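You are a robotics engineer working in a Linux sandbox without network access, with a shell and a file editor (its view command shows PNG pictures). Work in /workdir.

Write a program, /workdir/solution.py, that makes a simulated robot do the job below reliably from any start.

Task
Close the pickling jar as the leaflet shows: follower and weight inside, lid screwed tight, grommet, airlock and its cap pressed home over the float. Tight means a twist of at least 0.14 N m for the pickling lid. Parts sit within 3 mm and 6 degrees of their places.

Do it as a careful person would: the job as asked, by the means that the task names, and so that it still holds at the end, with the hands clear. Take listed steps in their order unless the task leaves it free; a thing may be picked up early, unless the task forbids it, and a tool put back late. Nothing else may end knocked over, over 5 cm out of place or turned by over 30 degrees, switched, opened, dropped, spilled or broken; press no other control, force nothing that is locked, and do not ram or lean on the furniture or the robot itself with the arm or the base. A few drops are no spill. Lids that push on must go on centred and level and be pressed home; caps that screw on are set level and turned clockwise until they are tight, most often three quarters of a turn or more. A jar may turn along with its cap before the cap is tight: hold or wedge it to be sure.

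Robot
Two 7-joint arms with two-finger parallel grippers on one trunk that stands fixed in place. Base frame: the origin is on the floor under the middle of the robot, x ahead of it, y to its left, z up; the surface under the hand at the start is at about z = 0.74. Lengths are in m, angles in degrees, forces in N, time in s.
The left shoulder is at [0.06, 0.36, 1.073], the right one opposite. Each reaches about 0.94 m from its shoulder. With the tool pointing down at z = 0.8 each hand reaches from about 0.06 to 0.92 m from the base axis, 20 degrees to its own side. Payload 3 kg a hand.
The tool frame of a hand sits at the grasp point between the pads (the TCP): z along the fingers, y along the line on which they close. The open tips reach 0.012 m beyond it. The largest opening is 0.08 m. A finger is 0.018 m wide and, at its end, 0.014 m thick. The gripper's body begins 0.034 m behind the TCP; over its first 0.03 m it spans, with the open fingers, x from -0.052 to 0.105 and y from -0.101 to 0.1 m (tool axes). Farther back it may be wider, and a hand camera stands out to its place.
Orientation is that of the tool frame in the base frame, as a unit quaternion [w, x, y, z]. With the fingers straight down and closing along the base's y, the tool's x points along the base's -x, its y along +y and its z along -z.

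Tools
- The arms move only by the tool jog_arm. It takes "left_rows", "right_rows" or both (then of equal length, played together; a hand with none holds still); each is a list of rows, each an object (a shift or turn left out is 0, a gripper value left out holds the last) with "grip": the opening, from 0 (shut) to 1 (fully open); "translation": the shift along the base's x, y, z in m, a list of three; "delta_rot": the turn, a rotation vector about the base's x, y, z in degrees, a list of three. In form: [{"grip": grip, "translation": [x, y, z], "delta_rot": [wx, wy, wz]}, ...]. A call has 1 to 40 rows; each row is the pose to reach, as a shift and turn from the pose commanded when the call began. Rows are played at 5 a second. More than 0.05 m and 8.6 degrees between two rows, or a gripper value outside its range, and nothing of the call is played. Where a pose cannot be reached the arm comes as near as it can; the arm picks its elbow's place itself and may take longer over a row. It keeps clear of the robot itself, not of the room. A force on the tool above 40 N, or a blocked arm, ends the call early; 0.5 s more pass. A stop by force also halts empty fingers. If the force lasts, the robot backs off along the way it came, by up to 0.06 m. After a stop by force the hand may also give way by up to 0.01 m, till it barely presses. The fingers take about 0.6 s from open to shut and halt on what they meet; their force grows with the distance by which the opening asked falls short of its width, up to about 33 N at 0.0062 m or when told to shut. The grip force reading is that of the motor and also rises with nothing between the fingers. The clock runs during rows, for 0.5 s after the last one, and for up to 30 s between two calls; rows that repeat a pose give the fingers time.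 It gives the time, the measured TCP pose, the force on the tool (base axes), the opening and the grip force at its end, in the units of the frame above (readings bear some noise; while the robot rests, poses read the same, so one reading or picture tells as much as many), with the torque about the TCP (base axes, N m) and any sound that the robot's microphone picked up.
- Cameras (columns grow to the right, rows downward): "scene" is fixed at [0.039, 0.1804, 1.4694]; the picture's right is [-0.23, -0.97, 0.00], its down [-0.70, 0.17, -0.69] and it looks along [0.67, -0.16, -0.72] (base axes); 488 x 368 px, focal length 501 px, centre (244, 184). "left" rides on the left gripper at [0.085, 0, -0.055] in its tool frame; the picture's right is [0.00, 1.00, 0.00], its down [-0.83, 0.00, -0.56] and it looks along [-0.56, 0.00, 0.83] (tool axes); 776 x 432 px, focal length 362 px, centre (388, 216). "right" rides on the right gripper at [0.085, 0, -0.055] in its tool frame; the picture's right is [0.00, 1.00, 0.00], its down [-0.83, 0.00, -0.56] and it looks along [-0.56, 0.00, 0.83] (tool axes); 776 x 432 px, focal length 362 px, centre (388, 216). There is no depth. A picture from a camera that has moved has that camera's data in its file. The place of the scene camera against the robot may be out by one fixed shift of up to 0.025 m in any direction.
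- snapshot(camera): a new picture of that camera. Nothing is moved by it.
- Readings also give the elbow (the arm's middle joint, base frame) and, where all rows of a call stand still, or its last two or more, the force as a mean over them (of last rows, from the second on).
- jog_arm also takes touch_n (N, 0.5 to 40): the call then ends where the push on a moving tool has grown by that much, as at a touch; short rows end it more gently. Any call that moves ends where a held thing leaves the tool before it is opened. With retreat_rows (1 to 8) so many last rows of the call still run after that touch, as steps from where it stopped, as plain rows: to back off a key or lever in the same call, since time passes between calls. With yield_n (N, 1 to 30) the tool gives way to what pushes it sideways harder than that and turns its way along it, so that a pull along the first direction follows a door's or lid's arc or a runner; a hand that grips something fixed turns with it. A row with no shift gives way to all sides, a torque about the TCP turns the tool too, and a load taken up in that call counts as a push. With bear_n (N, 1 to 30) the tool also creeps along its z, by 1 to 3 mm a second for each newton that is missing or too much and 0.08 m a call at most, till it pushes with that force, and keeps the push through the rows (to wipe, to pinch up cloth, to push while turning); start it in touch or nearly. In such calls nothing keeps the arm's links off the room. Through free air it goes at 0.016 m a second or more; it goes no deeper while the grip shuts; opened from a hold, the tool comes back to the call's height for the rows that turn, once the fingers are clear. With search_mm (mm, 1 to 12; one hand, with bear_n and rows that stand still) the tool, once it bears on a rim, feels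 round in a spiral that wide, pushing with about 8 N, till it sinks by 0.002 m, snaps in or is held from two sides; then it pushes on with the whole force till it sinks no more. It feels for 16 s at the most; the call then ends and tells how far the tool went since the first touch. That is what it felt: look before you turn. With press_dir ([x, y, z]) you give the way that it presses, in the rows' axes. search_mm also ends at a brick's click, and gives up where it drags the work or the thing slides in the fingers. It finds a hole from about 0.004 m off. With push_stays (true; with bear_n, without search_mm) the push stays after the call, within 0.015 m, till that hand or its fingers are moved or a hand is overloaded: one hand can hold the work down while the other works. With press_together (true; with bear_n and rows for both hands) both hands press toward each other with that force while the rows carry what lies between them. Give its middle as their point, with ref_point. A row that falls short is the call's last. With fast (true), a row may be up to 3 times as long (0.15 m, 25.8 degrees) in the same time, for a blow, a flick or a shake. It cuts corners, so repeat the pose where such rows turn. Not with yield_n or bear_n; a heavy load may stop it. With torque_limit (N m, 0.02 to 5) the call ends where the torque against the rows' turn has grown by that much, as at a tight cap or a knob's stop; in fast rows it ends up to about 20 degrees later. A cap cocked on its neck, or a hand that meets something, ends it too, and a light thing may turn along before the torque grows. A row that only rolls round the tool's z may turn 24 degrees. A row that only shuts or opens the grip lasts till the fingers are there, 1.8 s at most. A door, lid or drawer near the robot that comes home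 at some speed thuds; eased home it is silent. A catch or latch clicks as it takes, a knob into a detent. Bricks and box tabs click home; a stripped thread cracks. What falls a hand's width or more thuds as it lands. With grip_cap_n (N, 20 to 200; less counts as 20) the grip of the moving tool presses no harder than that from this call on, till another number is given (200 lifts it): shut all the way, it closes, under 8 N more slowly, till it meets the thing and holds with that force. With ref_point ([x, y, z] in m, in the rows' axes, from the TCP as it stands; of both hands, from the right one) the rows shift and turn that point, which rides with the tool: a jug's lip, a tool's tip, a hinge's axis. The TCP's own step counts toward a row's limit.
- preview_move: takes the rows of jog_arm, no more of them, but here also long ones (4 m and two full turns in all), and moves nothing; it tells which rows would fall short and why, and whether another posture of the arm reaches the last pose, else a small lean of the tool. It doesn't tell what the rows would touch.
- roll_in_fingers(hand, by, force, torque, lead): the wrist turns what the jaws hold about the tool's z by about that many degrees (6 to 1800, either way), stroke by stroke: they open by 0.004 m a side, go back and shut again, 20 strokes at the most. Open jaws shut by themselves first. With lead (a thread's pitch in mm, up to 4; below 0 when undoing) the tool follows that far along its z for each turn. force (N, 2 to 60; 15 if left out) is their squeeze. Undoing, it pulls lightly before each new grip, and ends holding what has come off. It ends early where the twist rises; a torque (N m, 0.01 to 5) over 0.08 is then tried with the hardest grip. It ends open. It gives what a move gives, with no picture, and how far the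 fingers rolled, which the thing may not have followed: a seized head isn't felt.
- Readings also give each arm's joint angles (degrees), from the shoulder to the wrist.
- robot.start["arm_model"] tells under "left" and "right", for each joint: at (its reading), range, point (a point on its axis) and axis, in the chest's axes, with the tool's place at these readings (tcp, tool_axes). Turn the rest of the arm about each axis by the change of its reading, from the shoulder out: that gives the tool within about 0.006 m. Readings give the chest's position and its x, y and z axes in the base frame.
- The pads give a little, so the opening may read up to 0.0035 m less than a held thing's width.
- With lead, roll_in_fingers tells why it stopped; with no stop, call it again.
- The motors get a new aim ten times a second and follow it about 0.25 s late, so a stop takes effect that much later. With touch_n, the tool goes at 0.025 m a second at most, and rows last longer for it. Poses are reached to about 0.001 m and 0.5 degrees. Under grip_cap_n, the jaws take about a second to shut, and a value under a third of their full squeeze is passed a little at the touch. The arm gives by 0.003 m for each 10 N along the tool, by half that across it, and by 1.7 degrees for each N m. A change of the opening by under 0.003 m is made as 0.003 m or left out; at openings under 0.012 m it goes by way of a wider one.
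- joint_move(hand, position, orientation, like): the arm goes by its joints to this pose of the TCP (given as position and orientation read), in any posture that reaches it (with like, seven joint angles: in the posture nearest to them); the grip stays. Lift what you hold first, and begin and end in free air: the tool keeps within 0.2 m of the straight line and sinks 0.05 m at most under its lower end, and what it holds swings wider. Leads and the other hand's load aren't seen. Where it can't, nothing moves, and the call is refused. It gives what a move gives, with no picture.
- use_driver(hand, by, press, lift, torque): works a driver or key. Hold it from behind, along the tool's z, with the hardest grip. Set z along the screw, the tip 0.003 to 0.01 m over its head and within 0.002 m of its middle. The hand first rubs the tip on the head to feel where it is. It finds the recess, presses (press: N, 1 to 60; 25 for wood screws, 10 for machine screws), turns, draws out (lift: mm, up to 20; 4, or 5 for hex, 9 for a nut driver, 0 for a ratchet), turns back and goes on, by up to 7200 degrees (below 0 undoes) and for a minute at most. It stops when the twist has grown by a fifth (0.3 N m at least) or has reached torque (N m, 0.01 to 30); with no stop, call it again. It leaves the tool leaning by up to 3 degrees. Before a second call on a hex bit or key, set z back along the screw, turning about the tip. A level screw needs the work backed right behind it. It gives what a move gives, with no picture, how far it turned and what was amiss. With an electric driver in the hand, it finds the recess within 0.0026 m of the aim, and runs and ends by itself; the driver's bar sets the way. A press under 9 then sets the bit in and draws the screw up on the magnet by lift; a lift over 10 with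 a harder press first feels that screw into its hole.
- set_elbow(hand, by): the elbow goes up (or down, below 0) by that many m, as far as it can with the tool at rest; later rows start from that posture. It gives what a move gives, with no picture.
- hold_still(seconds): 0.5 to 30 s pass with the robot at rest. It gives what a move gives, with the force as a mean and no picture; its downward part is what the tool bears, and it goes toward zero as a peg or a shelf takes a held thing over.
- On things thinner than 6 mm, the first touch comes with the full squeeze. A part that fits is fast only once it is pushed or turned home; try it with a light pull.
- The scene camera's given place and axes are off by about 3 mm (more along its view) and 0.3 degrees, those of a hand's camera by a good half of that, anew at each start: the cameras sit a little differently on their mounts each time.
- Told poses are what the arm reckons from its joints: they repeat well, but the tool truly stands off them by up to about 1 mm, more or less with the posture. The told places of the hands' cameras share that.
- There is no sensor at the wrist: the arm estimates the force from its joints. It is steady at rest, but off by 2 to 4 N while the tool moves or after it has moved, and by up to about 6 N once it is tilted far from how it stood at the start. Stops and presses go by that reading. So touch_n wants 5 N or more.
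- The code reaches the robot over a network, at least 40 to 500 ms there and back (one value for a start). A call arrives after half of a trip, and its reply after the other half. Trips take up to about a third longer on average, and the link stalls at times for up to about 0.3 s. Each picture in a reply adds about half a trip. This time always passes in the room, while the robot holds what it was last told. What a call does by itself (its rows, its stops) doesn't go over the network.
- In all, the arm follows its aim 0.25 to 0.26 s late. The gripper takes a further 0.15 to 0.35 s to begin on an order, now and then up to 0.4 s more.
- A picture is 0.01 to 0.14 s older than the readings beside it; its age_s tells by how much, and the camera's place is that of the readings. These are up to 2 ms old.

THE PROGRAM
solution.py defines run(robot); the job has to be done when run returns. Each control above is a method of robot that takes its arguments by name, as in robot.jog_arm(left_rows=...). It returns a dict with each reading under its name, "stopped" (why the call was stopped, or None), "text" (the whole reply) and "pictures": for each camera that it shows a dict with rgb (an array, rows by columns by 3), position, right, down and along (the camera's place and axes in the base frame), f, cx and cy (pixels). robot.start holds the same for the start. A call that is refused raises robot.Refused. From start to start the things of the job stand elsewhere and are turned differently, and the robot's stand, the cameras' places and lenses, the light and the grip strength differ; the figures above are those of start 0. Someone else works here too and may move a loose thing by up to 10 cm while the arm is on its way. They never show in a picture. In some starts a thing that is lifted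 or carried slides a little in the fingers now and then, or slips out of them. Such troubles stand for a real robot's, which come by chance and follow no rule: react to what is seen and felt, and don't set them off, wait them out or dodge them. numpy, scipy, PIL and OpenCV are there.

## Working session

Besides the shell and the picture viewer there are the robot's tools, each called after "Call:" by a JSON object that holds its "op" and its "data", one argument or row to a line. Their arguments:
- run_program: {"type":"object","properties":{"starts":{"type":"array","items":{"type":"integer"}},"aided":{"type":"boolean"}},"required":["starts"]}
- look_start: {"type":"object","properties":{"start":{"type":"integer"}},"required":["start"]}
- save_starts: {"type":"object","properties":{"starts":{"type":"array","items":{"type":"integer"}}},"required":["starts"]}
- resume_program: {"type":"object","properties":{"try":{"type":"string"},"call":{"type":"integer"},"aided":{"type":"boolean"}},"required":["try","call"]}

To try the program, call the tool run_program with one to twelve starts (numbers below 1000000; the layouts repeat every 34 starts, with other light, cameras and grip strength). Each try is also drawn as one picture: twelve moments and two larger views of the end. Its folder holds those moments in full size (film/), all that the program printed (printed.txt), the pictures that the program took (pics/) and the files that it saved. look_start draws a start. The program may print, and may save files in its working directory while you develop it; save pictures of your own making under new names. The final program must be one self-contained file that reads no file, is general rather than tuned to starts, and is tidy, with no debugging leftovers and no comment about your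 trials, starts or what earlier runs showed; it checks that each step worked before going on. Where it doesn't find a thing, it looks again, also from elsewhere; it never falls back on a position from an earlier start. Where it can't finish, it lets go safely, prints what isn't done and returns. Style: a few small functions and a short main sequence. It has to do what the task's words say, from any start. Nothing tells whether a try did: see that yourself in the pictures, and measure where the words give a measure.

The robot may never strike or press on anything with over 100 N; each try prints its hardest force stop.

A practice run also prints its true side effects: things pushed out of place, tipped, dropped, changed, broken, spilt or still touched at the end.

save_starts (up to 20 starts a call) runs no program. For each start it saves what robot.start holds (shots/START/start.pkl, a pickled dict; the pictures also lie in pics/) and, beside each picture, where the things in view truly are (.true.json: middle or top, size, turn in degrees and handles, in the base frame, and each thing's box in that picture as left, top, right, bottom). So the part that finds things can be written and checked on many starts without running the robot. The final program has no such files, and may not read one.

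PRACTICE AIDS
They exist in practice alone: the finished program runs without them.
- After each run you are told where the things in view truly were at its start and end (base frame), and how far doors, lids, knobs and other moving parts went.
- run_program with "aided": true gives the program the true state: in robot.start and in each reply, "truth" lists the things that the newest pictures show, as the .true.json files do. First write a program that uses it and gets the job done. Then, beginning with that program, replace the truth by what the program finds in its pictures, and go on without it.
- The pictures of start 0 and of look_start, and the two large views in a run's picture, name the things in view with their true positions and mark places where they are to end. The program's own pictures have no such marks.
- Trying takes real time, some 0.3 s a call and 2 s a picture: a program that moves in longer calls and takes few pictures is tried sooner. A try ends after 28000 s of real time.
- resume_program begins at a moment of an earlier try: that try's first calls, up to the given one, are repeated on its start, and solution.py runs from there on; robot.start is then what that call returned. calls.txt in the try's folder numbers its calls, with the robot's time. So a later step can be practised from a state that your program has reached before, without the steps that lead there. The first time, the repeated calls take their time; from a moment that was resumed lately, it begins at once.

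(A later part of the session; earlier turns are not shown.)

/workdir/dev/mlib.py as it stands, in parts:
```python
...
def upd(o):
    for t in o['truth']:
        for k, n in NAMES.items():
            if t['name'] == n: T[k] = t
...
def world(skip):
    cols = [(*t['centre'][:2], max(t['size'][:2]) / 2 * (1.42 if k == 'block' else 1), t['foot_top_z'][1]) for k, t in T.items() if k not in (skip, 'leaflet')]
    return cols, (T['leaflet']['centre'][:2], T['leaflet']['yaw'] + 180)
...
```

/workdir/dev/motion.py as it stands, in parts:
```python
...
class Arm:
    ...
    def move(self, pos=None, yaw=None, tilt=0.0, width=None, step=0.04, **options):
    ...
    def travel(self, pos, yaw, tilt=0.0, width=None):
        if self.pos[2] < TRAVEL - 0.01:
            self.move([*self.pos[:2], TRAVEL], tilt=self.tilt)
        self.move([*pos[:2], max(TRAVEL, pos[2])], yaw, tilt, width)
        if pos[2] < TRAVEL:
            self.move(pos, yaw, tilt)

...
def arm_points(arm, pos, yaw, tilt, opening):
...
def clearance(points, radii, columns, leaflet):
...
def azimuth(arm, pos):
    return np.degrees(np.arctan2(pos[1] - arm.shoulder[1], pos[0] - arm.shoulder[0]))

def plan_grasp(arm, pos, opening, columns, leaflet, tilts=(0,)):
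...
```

View /workdir/v/a.png

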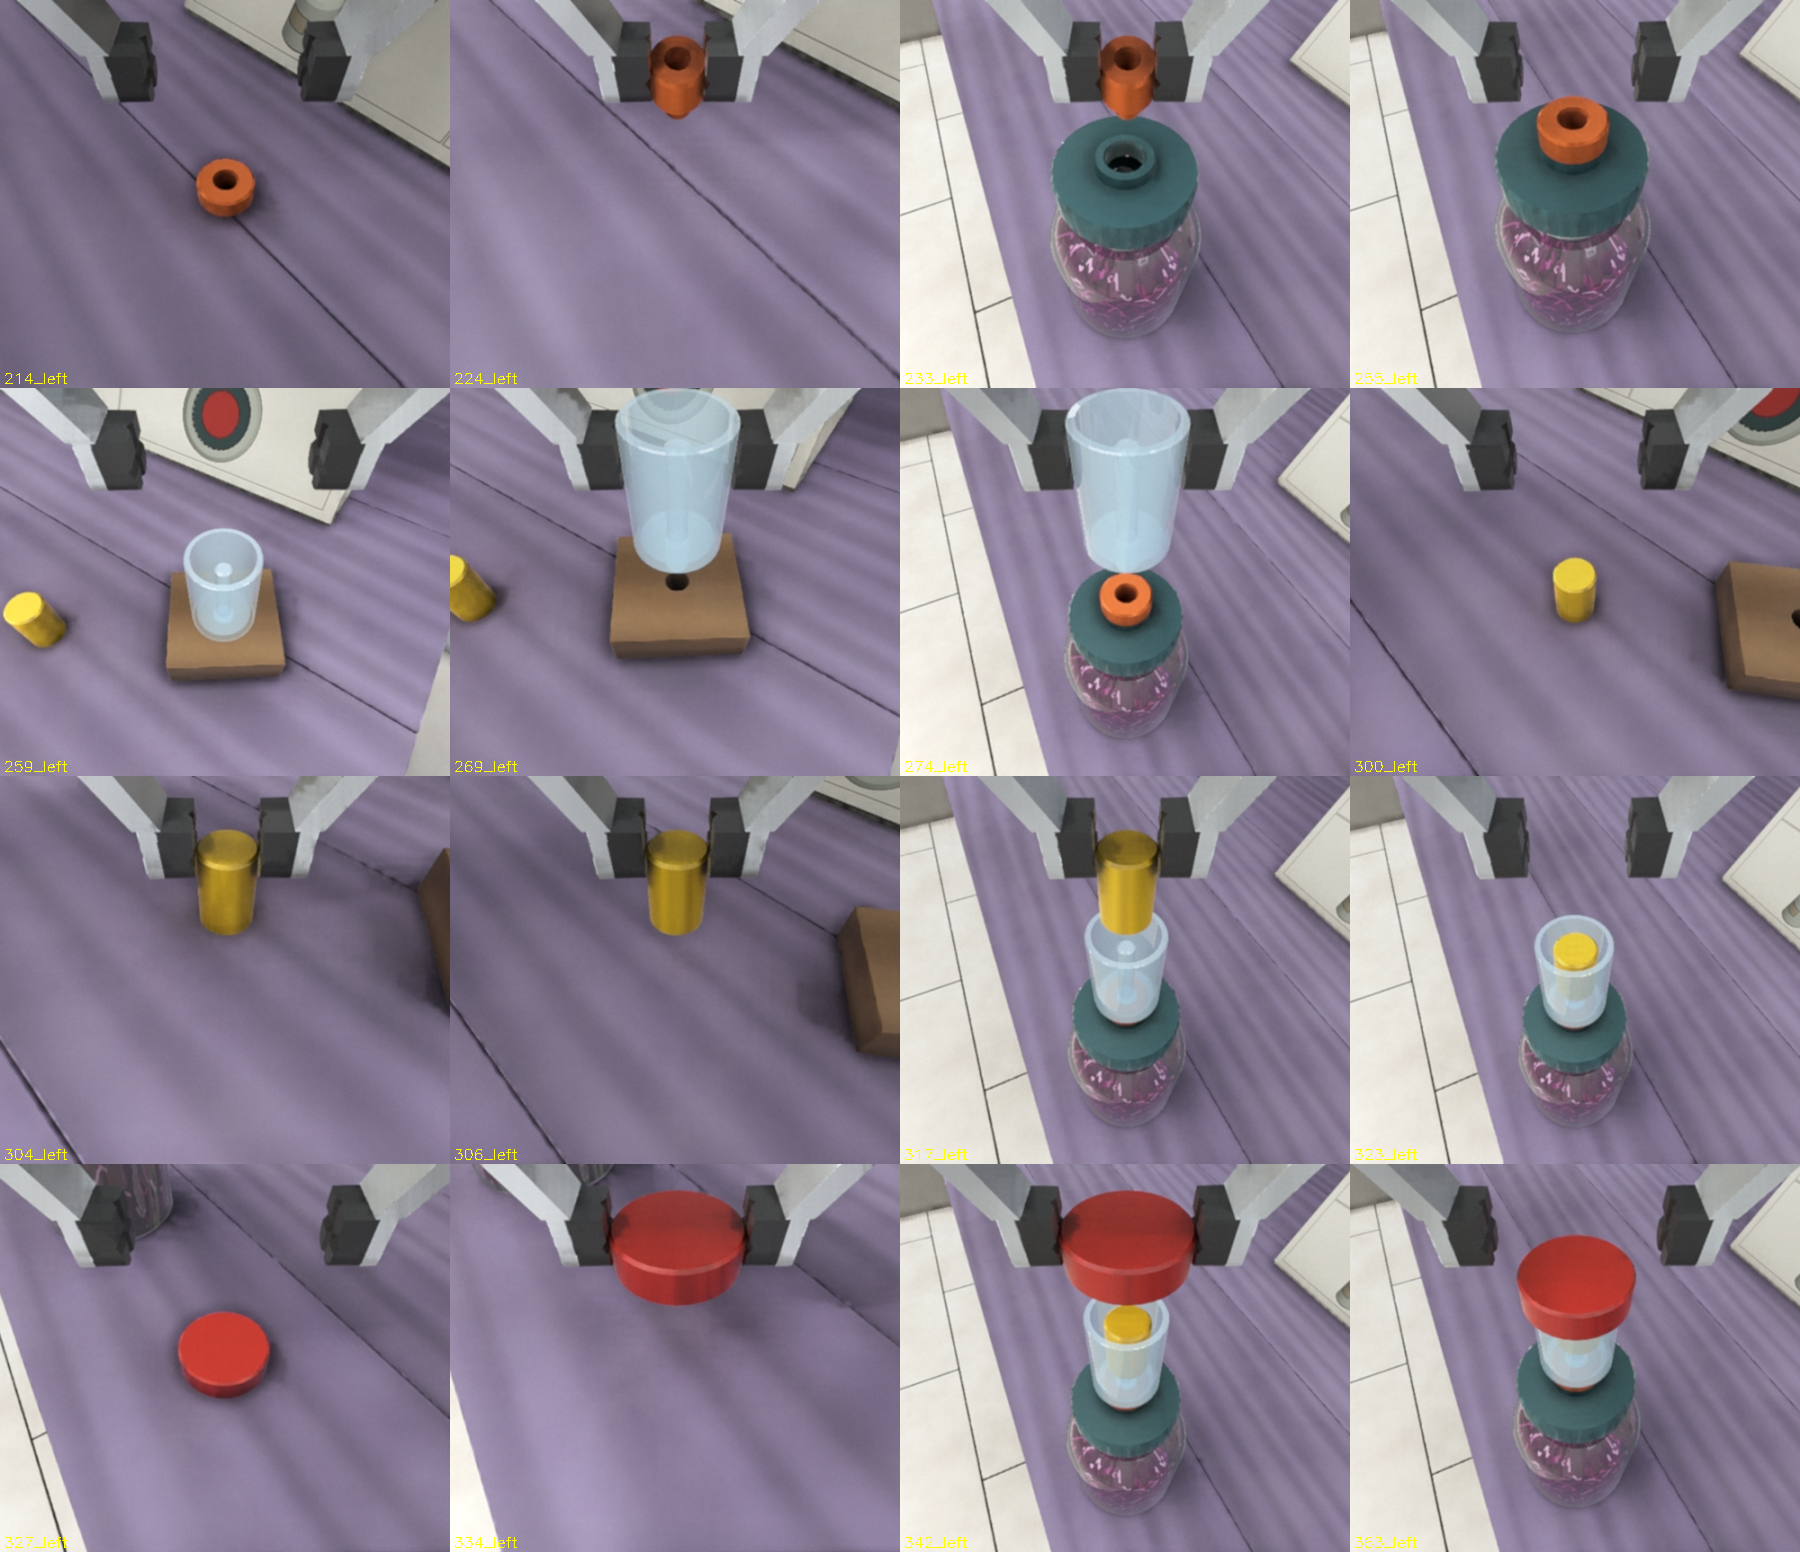

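```bash
cd /workdir; cat > dev/truth.py <<'EOF'
import json, glob, pickle, numpy as np
NAMES = dict(jar='pickling jar', follower='pickle follower', weight='pickling weight', lid='pickling lid', grommet='rubber grommet', airlock='airlock', float='airlock float', cap='airlock cap', block='drying block', leaflet='pickling jar leaflet')
def layout(s):
    T = {}
    for f in glob.glob(f'/workdir/shots/{s % 34}/pics/*.true.json'):
        for t in json.load(open(f))['things']:
            for k, n in NAMES.items():
                if t['name'] == n: T[k] = t
    return T
EOF
cat > dev/study.py <<'EOF'
import sys; sys.path.insert(0,'dev')
from motion import *
from truth import layout
DIA = dict(follower=0.011, weight=0.04, lid=0.062, grommet=0.026, airlock=0.034, float=0.02, cap=0.041)
GZ = dict(follower=0.772, weight=0.764, lid=0.755, grommet=0.762, airlock=0.802, float=0.776, cap=0.754)
class A:
    def __init__(s, side): s.side=side; s.shoulder=np.array([0.06,0.36 if side=='left' else -0.36,1.073])
arms=[A('left'),A('right')]
sizes=set()
for s in range(34):
    T=layout(s)
    miss=[k for k in ['jar','block','leaflet',*DIA] if k not in T]
    if miss: print(s,'missing',miss); continue
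    for k in T: sizes.add((k,tuple(T[k]['size'])))
    jar=np.array(T['jar']['centre'][:2]); leaf=(T['leaflet']['centre'][:2],T['leaflet']['yaw']+180)
    done=[]; line=f'{s:2d} jar'
    for a in arms:
        d=np.linalg.norm(jar-a.shoulder[:2])
        g=min((clearance(*b,[],leaf) if (b:=arm_points(a,np.array([*jar,0.88]),y,0,0.08)) else -1) for y in range(0,360,20))
        line+=f' {d:.2f}/{g*1000:4.0f}'
    for n in DIA:
        cols=[(*t['centre'][:2],max(t['size'][:2])/2*(1.42 if k=='block' else 1),t['foot_top_z'][1]) for k,t in T.items() if k not in (n,'leaflet',*done)]
        if 'lid' in done: cols.append((*jar,0.031,0.9))
        if 'airlock' in done: cols.append((*jar,0.02,0.95))
        p=np.array([*T[n]['centre'][:2],GZ[n]])
        line+=f' | {n[:3]}'
        for a in arms:
            r=plan_grasp(a,p,min(0.08,DIA[n]+0.02),cols,leaf)
            line+= '   --' if r is None else f' {r[1]*1000:4.0f}'
        done.append(n)
    print(line)
print(sorted(sizes))
EOF
python3 dev/study.py
```

```text
 0 jar 0.46/ 148 0.54/ 148 | fol   --   -- | wei   23   25 | lid   19   23 | gro   30   30 | air   22   19 | flo   33   24 | cap   22   18
 1 jar 0.73/ 148 0.62/ 148 | fol   19   20 | wei   --   22 | lid   --   -- | gro   18   19 | air   30   30 | flo   44   19 | cap   22   22
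 2 jar 0.59/ 117 0.65/ 103 | fol   20   31 | wei   --   -- | lid   23    8 | gro   30   -- | air   19   21 | flo   24   20 | cap   22   22
 3 jar 0.67/ 148 0.70/ 147 | fol   21   33 | wei   19   32 | lid   --   -- | gro   13   -- | air   30   30 | flo   -7   -1 | cap   22   22
 4 jar 0.74/ 134 0.61/ 134 | fol   --   -- | wei   19   19 | lid   23   17 | gro   29   20 | air   28   18 | flo   20  -15 | cap   22   22
 5 jar 0.75/ 112 0.52/ 112 | fol   29   28 | wei   --   22 | lid   23   23 | gro   19    6 | air   24   27 | flo   44   35 | cap   22   22
 6 jar 0.46/ 148 0.43/ 148 | fol   40   39 | wei   --   32 | lid   20   19 | gro   20   18 | air   21   19 | flo   --   31 | cap   22   22
7 missing ['block']
 8 jar 0.90/-1000 0.81/-1000 | fol   --   -- | wei   32   32 | lid   23   19 | gro   18   18 | air   30   30 | flo   44   44 | cap   22   22
 9 jar 0.54/ 148 0.62/ 139 | fol   20   25 | wei   --   -- | lid   23   23 | gro   21   22 | air   23   26 | flo   -1   17 | cap   18   18
10 jar 0.86/-1000 0.76/ 140 | fol   --   -- | wei   20   19 | lid   23   23 | gro   30   23 | air   30   30 | flo   19   20 | cap   13   13
11 jar 0.58/ 148 0.63/ 146 | fol   23   25 | wei   --   -- | lid   15   18 | gro   20   10 | air   11   12 | flo   -3   -5 | cap   19   20
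12 jar 0.61/ 148 0.65/ 148 | fol   40   -- | wei   29   -- | lid   --   23 | gro    4    4 | air   30   30 | flo   22   21 | cap   22   20
13 jar 0.81/-1000 0.67/ 148 | fol   --   -- | wei   --    7 | lid   23   22 | gro   24   17 | air   30   30 | flo   --   21 | cap   22   22
14 jar 0.50/ 148 0.56/ 148 | fol   40   40 | wei   32   27 | lid   23   23 | gro    6    4 | air   29   26 | flo   44   -- | cap  -19   22
15 jar 0.68/ 147 0.69/ 147 | fol   19   -- | wei    6    5 | lid   23   -- | gro   18   20 | air   18   30 | flo   44   44 | cap   22   22
16 missing ['block']
17 jar 0.58/ 148 0.72/ 105 | fol   40   40 | wei   22   23 | lid    7   -- | gro   30   21 | air   30   30 | flo   26   44 | cap   22   21
18 jar 0.74/ 105 0.64/ 105 | fol   --   -- | wei   --   13 | lid   23   23 | gro   26   29 | air   30   30 | flo   44   -- | cap   22   20
19 jar 0.69/ 105 0.58/ 105 | fol   19   19 | wei   24   32 | lid   --   13 | gro   18   16 | air   30   22 | flo   38   44 | cap   22   22
20 jar 0.64/ 148 0.70/ 130 | fol   29   19 | wei   --   -- | lid    9   -- | gro   30   30 | air   30   30 | flo   23   24 | cap   22   21
21 missing ['block']
22 jar 0.75/  91 0.76/  91 | fol   30   -- | wei   25   28 | lid   --   -- | gro   26   -- | air   30   21 | flo    8    9 | cap   22   22
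23 jar 0.69/ 148 0.82/-1000 | fol   32   40 | wei   28   32 | lid   22   23 | gro   17   11 | air   30   30 | flo   30   22 | cap   19   22
24 jar 0.74/ 143 0.65/ 143 | fol   --    6 | wei   --   25 | lid   23   23 | gro    2    2 | air   30   21 | flo   --  -33 | cap   22   22
25 jar 0.48/ 148 0.68/ 148 | fol   --   12 | wei   19   23 | lid   23   -- | gro    5    9 | air   30   30 | flo  -42    6 | cap   22   22
26 jar 0.35/ 148 0.57/ 148 | fol   27   24 | wei   28   32 | lid   --   23 | gro   30   27 | air   30   30 | flo   44   44 | cap  -44   16
27 missing ['block']
28 jar 0.71/ 148 0.75/ 135 | fol   --   -- | wei   30   30 | lid   23   23 | gro   19   24 | air   30   30 | flo   44   44 | cap   22   20
29 jar 0.80/ 135 0.68/ 135 | fol   --   -- | wei   31   19 | lid   23   -- | gro   --    5 | air   30   30 | flo   --   10 | cap   22   22
30 jar 0.80/-1000 0.70/  89 | fol   26   27 | wei   --   -- | lid   23   22 | gro   22   21 | air   30   30 | flo   44   44 | cap   22   22
31 jar 0.58/ 148 0.51/ 148 | fol   --   -- | wei   16   26 | lid   --   23 | gro   --   19 | air   30   27 | flo   -6   19 | cap   22   22
32 jar 0.69/ 148 0.72/ 148 | fol   25   -- | wei   17   17 | lid   --   -- | gro   --   22 | air   30   30 | flo   22   20 | cap   22   22
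33 jar 0.72/ 127 0.71/ 123 | fol   34   20 | wei   --   -- | lid   23   23 | gro   --    7 | air   30   30 | flo   44   44 | cap   22   22
[('airlock', (0.034, 0.034, 0.066)), ('block', (0.06, 0.06, 0.02)), ('cap', (0.041, 0.041, 0.012)), ('float', (0.02, 0.02, 0.03)), ('follower', (0.044, 0.044, 0.03)), ('grommet', (0.026, 0.026, 0.018)), ('jar', (0.084, 0.084, 0.14)), ('leaflet', (0.42, 0.193, 0.265)), ('lid', (0.062, 0.062, 0.022)), ('weight', (0.042, 0.04, 0.018))]
```

View /workdir/v/c_jar.png

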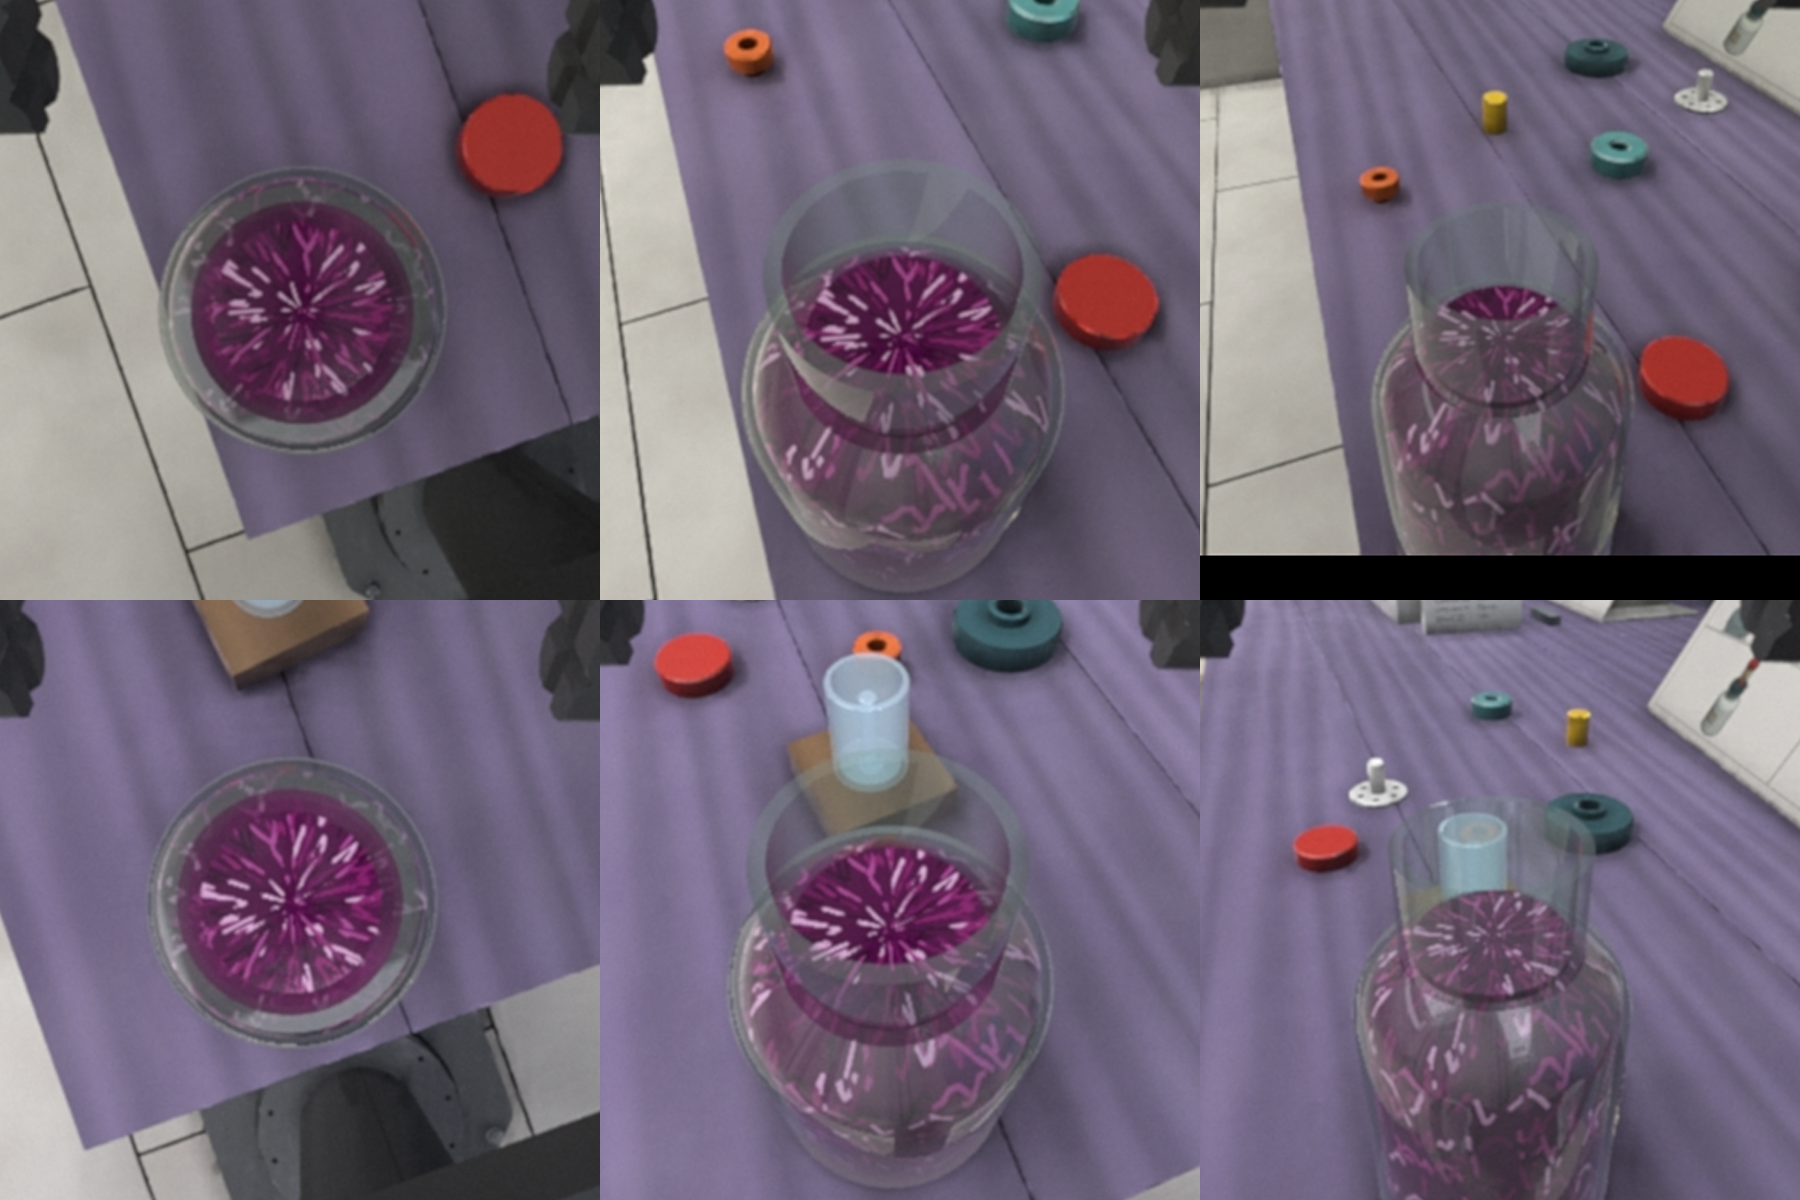

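```bash
cd /workdir; cat > dev/d1.py <<'EOF'
def run(robot):
    L, R = Arm(robot, 'left'), Arm(robot, 'right')
    out = [robot.start['pictures']['scene']]
    R.move(R.pos + [0, 0, 0.1]); R.move([0.25, -0.42, 1.3], 0)
    L.move(L.pos + [0, 0, 0.05])
    for p, yaw, tilt in [((0.38, 0.12, 1.2), -90, 20), ((0.66, 0.12, 1.17), -90, 20), ((0.58, -0.02, 1.17), -90, 25), ((0.40, 0.02, 1.2), -15, 10)]:
        L.move(p, yaw, tilt)
        out.append(robot.snapshot(camera='left')['pictures']['left'])
    pickle.dump(out, open('survey.pkl', 'wb'))
EOF
cat dev/motion.py dev/d1.py > solution.py
```

```text
(no output)
```

Call:
{"op": "run_program", "data": {
  "starts": [34,42,58]
}}

```text
start 34: the program ran to its end; ended at 15 s after 11 calls; force stops 0; side effects: none; picture: runs/013_start34/film.png
truly, at the start (base frame, m): pickling jar middle [0.406, 0.051, 0.81], turned 76.0 degrees; pickle follower middle [0.862, -0.045, 0.755], turned 150.0 degrees; pickling weight middle [0.674, -0.09, 0.749], turned 67.0 degrees; airlock float middle [0.612, -0.1, 0.755], turned 87.0 degrees; pickling lid middle [0.571, -0.025, 0.751], turned 78.0 degrees; rubber grommet middle [0.714, -0.03, 0.749], turned 114.0 degrees; airlock middle [0.456, -0.107, 0.777], turned 148.0 degrees; airlock cap middle [0.583, 0.069, 0.746], turned -121.0 degrees; pickling jar leaflet middle [0.636, -0.288, 0.873], turned -179.0 degrees; drying block middle [0.456, -0.107, 0.75], turned 148.0 degrees
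truly, at the end (base frame, m): pickling jar middle [0.406, 0.051, 0.81], turned 76.0 degrees; pickle follower middle [0.862, -0.045, 0.755], turned 150.0 degrees; pickling weight middle [0.674, -0.09, 0.749], turned 67.0 degrees; airlock float middle [0.612, -0.1, 0.755], turned 87.0 degrees; pickling lid middle [0.571, -0.025, 0.751], turned 78.0 degrees; rubber grommet middle [0.714, -0.03, 0.749], turned 114.0 degrees; airlock middle [0.456, -0.107, 0.777], turned 148.0 degrees; airlock cap middle [0.583, 0.069, 0.746], turned -121.0 degrees
     1.2 r [ 0.4896 -0.2449  1.235 ] yaw 0.0 z [0.002 0.   ] F [-1.5 -1.7  0.8] T [ 0.22 -0.16  0.07] w 0.0801 g 0.3 {}
     3.3 r [ 0.2499 -0.4186  1.2989] yaw 0.0 z [0.004 0.002] F [ 0.9 -1.4 -1.5] T [0.02 0.09 0.17] w 0.0801 g 0.1 {}
     4.3 l [0.5371 0.1614 1.0941] yaw 0.0 z [0. 0.] F [-0.5 -1.7 -1.2] T [ 0.35 -0.1   0.06] w 0.0801 g 0.1 {}
     7.5 l [0.3801 0.1196 1.2002] yaw -90.2 z [-0.003  0.344] F [ 1.2  0.4 -1.9] T [ 0.09 -0.03  0.13] w 0.0801 g 0.0 {}
     9.9 l [0.6596 0.1205 1.1698] yaw -90.0 z [0.005 0.34 ] F [-1.2  0.9 -0.6] T [-0.16 -0.24 -0.01] w 0.0801 g 0.0 {}
    11.8 l [ 0.5803 -0.0201  1.1706] yaw -89.7 z [-0.006  0.42 ] F [-1.1  1.4  1.7] T [-0.14 -0.16 -0.08] w 0.0801 g 0.1 {}
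    14.7 l [0.4002 0.0195 1.1986] yaw -14.9 z [-0.172  0.053] F [ 1.3 -1.3 -0.8] T [ 0.18  0.04 -0.09] w 0.0801 g 0.0 {}

start 42: the program ran to its end; ended at 18 s after 11 calls; force stops 0; side effects: none; picture: runs/013_start42/film.png
truly, at the start (base frame, m): pickling jar middle [0.826, -0.104, 0.81], turned -105.0 degrees; pickle follower middle [0.857, 0.087, 0.755], turned 171.0 degrees; pickling weight middle [0.504, 0.096, 0.749], turned 47.0 degrees; airlock float middle [0.638, 0.066, 0.755], turned 128.0 degrees; pickling lid middle [0.708, 0.017, 0.751], turned 109.0 degrees; rubber grommet middle [0.496, -0.147, 0.749], turned 24.0 degrees; airlock middle [0.581, -0.137, 0.777], turned -165.0 degrees; airlock cap middle [0.447, -0.055, 0.746], turned -24.0 degrees; drying block middle [0.581, -0.137, 0.75], turned -165.0 degrees; pickling jar leaflet middle [0.678, -0.319, 0.873], turned -171.0 degrees
truly, at the end (base frame, m): pickling jar middle [0.826, -0.104, 0.81], turned -105.0 degrees; pickle follower middle [0.857, 0.087, 0.755], turned 171.0 degrees; pickling weight middle [0.504, 0.096, 0.749], turned 47.0 degrees; airlock float middle [0.638, 0.066, 0.755], turned 128.0 degrees; pickling lid middle [0.708, 0.017, 0.751], turned 109.0 degrees; rubber grommet middle [0.496, -0.147, 0.749], turned 24.0 degrees; airlock middle [0.581, -0.137, 0.777], turned -165.0 degrees; airlock cap middle [0.447, -0.055, 0.746], turned -24.0 degrees
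     1.3 r [ 0.4889 -0.1892  1.1289] yaw 0.0 z [0. 0.] F [1.7 1.4 0.1] T [-0.23  0.1   0.03] w 0.0800 g 0.1 {}
     4.1 r [ 0.2502 -0.4198  1.2997] yaw 0.0 z [0.004 0.004] F [1.3 0.7 0.8] T [-0.09  0.14 -0.17] w 0.0800 g 0.1 {}
     5.2 l [0.6411 0.1739 1.0908] yaw 0.0 z [-0.002  0.   ] F [ 0.  -1.6 -0.1] T [ 0.09 -0.02  0.07] w 0.0800 g 0.0 {}
     8.6 l [0.3802 0.1205 1.2003] yaw -90.2 z [0.    0.337] F [ 0.2 -0.8  0.5] T [-0.04  0.18  0.01] w 0.0800 g 0.0 {}
    11.6 l [0.6604 0.1197 1.1693] yaw -89.8 z [-0.     0.348] F [ 0.7 -1.4  0.4] T [0.11 0.17 0.1 ] w 0.0800 g 0.1 {}
    13.8 l [ 0.5797 -0.0199  1.1711] yaw -89.8 z [-0.001  0.417] F [-0.9 -1.5 -0.2] T [0.12 0.02 0.01] w 0.0800 g 0.0 {}
    17.2 l [0.3998 0.0196 1.1997] yaw -15.1 z [-0.167  0.044] F [ 0.4 -0.3 -1. ] T [-0.04  0.02  0.01] w 0.0800 g 0.1 {}

start 58: the program ran to its end; ended at 16 s after 11 calls; force stops 0; side effects: none; picture: runs/013_start58/film.png
truly, at the start (base frame, m): pickling jar middle [0.65, -0.091, 0.81], turned 101.0 degrees; pickle follower middle [0.687, -0.183, 0.755], turned 88.0 degrees; pickling weight middle [0.771, -0.141, 0.749], turned 114.0 degrees; airlock float middle [0.773, -0.036, 0.755], turned 129.0 degrees; pickling lid middle [0.438, 0.006, 0.751], turned 146.0 degrees; rubber grommet middle [0.555, -0.114, 0.749], turned 23.0 degrees; airlock middle [0.472, -0.171, 0.777], turned -178.0 degrees; airlock cap middle [0.532, 0.007, 0.746], turned 50.0 degrees; drying block middle [0.472, -0.171, 0.75], turned -178.0 degrees; pickling jar leaflet middle [0.672, -0.368, 0.873], turned 169.0 degrees
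truly, at the end (base frame, m): pickling jar middle [0.65, -0.091, 0.81], turned 101.0 degrees; pickle follower middle [0.687, -0.183, 0.755], turned 88.0 degrees; pickling weight middle [0.771, -0.141, 0.749], turned 114.0 degrees; airlock float middle [0.773, -0.036, 0.755], turned 129.0 degrees; pickling lid middle [0.438, 0.006, 0.751], turned 146.0 degrees; rubber grommet middle [0.555, -0.114, 0.749], turned 23.0 degrees; airlock middle [0.472, -0.171, 0.777], turned -178.0 degrees; airlock cap middle [0.532, 0.007, 0.746], turned 50.0 degrees
     1.2 r [ 0.4174 -0.3104  1.1335] yaw -0.1 z [ 0.002 -0.   ] F [ 0.1 -0.9  0.6] T [ 0.19  0.05 -0.02] w 0.0801 g 0.1 {}
     3.3 r [ 0.25   -0.4204  1.2999] yaw 0.0 z [0.006 0.002] F [ 1.4  0.3 -0.1] T [ 0.12  0.18 -0.14] w 0.0801 g 0.1 {}
     4.3 l [0.6799 0.1388 1.1377] yaw 0.0 z [0. 0.] F [ 0.3 -2.8  0.4] T [ 0.32 -0.09 -0.18] w 0.0801 g 0.1 {}
     7.8 l [0.38   0.1199 1.2   ] yaw -90.1 z [0.    0.343] F [ 0.2 -1.9 -1.3] T [ 0.33 -0.08 -0.01] w 0.0801 g 0.0 {}
    10.3 l [0.6599 0.1194 1.1691] yaw -90.1 z [-0.003  0.34 ] F [-1.6 -1.5  0.6] T [ 0.18 -0.22  0.04] w 0.0801 g 0.0 {}
    12.2 l [ 0.5802 -0.0196  1.17  ] yaw -89.8 z [0.006 0.426] F [ 0.9 -3.2  1.8] T [ 0.25  0.03 -0.08] w 0.0801 g 0.0 {}
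    15.3 l [0.3998 0.0199 1.2007] yaw -15.1 z [-0.166  0.036] F [-0.5 -3.1  1.3] T [ 0.49 -0.18 -0.15] w 0.0801 g 0.1 {}
```

```bash
cd /workdir; cat > dev/sv.py <<'EOF'
import sys, pickle, cv2, numpy as np
rows=[]
for d in sys.argv[1:]:
    P=pickle.load(open(f'runs/{d}/survey.pkl','rb'))[1:]
    rows.append(np.vstack([p['rgb'][::-1,::-1,::-1] for p in P]))
cv2.imwrite('v/a.png',np.hstack(rows))
EOF
python3 dev/sv.py 013_start34 013_start42 013_start58
```

```text
(no output)
```

View /workdir/v/a.png

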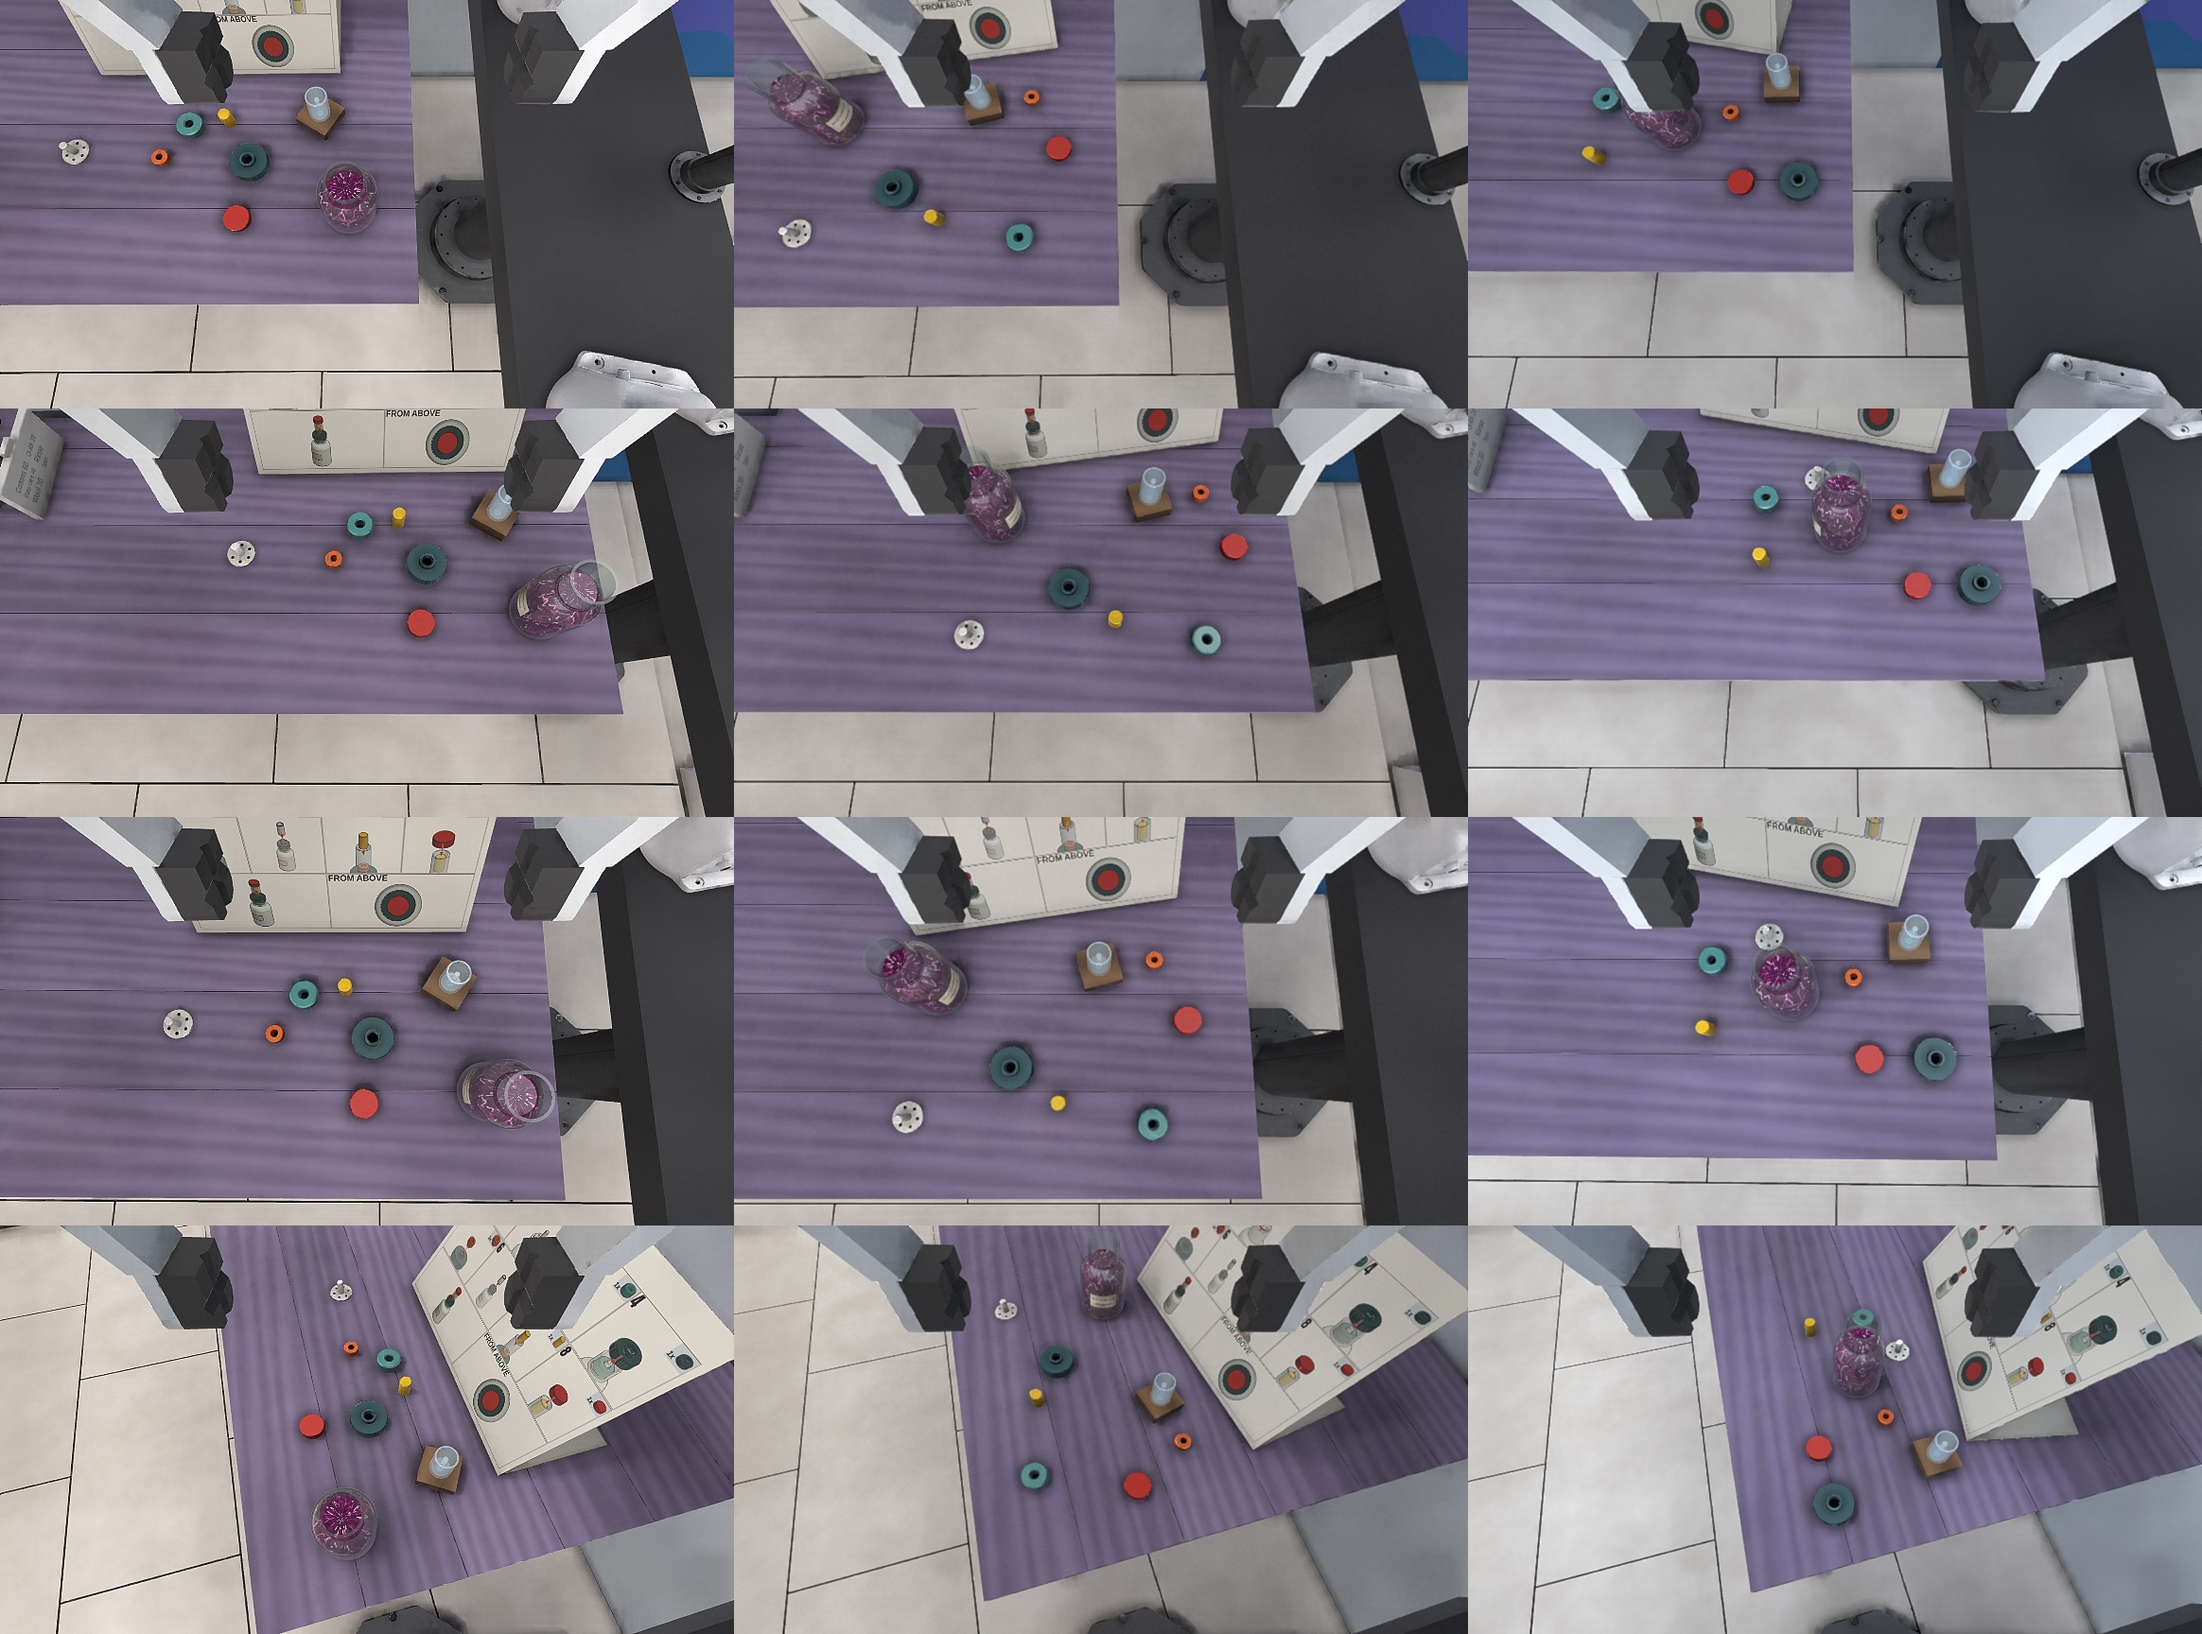

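```bash
cd /workdir; cat > dev/d2.py <<'EOF'
def run(robot):
    import sys
    sys.stdout = open('log.txt', 'w')
    L, R = Arm(robot, 'left'), Arm(robot, 'right')
    upd(robot.start)
    out = [robot.start['pictures']['scene']]
    R.move(R.pos + [0, 0, 0.1]); R.move([0.25, -0.42, 1.3], 0)
    L.move(L.pos + [0, 0, 0.05])
    for p, yaw, tilt in [((0.40, 0.02, 1.2), -15, 10), ((0.42, 0.04, 1.2), -90, 22), ((0.64, 0.02, 1.17), -90, 22), ((0.62, 0.15, 1.17), -140, 15)]:
        L.move(p, yaw, tilt)
        s = robot.snapshot(camera='left'); upd(s)
        out.append(s['pictures']['left'])
    pickle.dump(out, open('survey.pkl', 'wb'))
    close = []
    for n in ['jar', *DIA]:
        t = T[n]; top = t['foot_top_z'][1]
        for k, rel in enumerate((-180, -120, -60, 0, 60)):
            for h in ((0.02, 0.04, 0.06, 0.1, 0.14) if k % 2 else (0.05, 0.08, 0.11, 0.14)):
                p = np.array([*t['centre'][:2], top + h]); yaw = azimuth(L, p) + rel
                b = arm_points(L, p, yaw, 0, 0.08)
                if b and clearance(*b, *world(None)) > 0.008: break
            else: continue
            L.travel(p, yaw)
            s = robot.snapshot(camera='left'); upd(s)
            close.append((n, s['pictures']['left'], L.pos, L.rot.as_matrix(), dict(T)))
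    L.move([*L.pos[:2], 1.05])
    pickle.dump(close, open('close.pkl', 'wb'))
    sys.stdout.flush()
EOF
cat dev/motion.py dev/mlib.py dev/d2.py > solution.py
```

```text
(no output)
```

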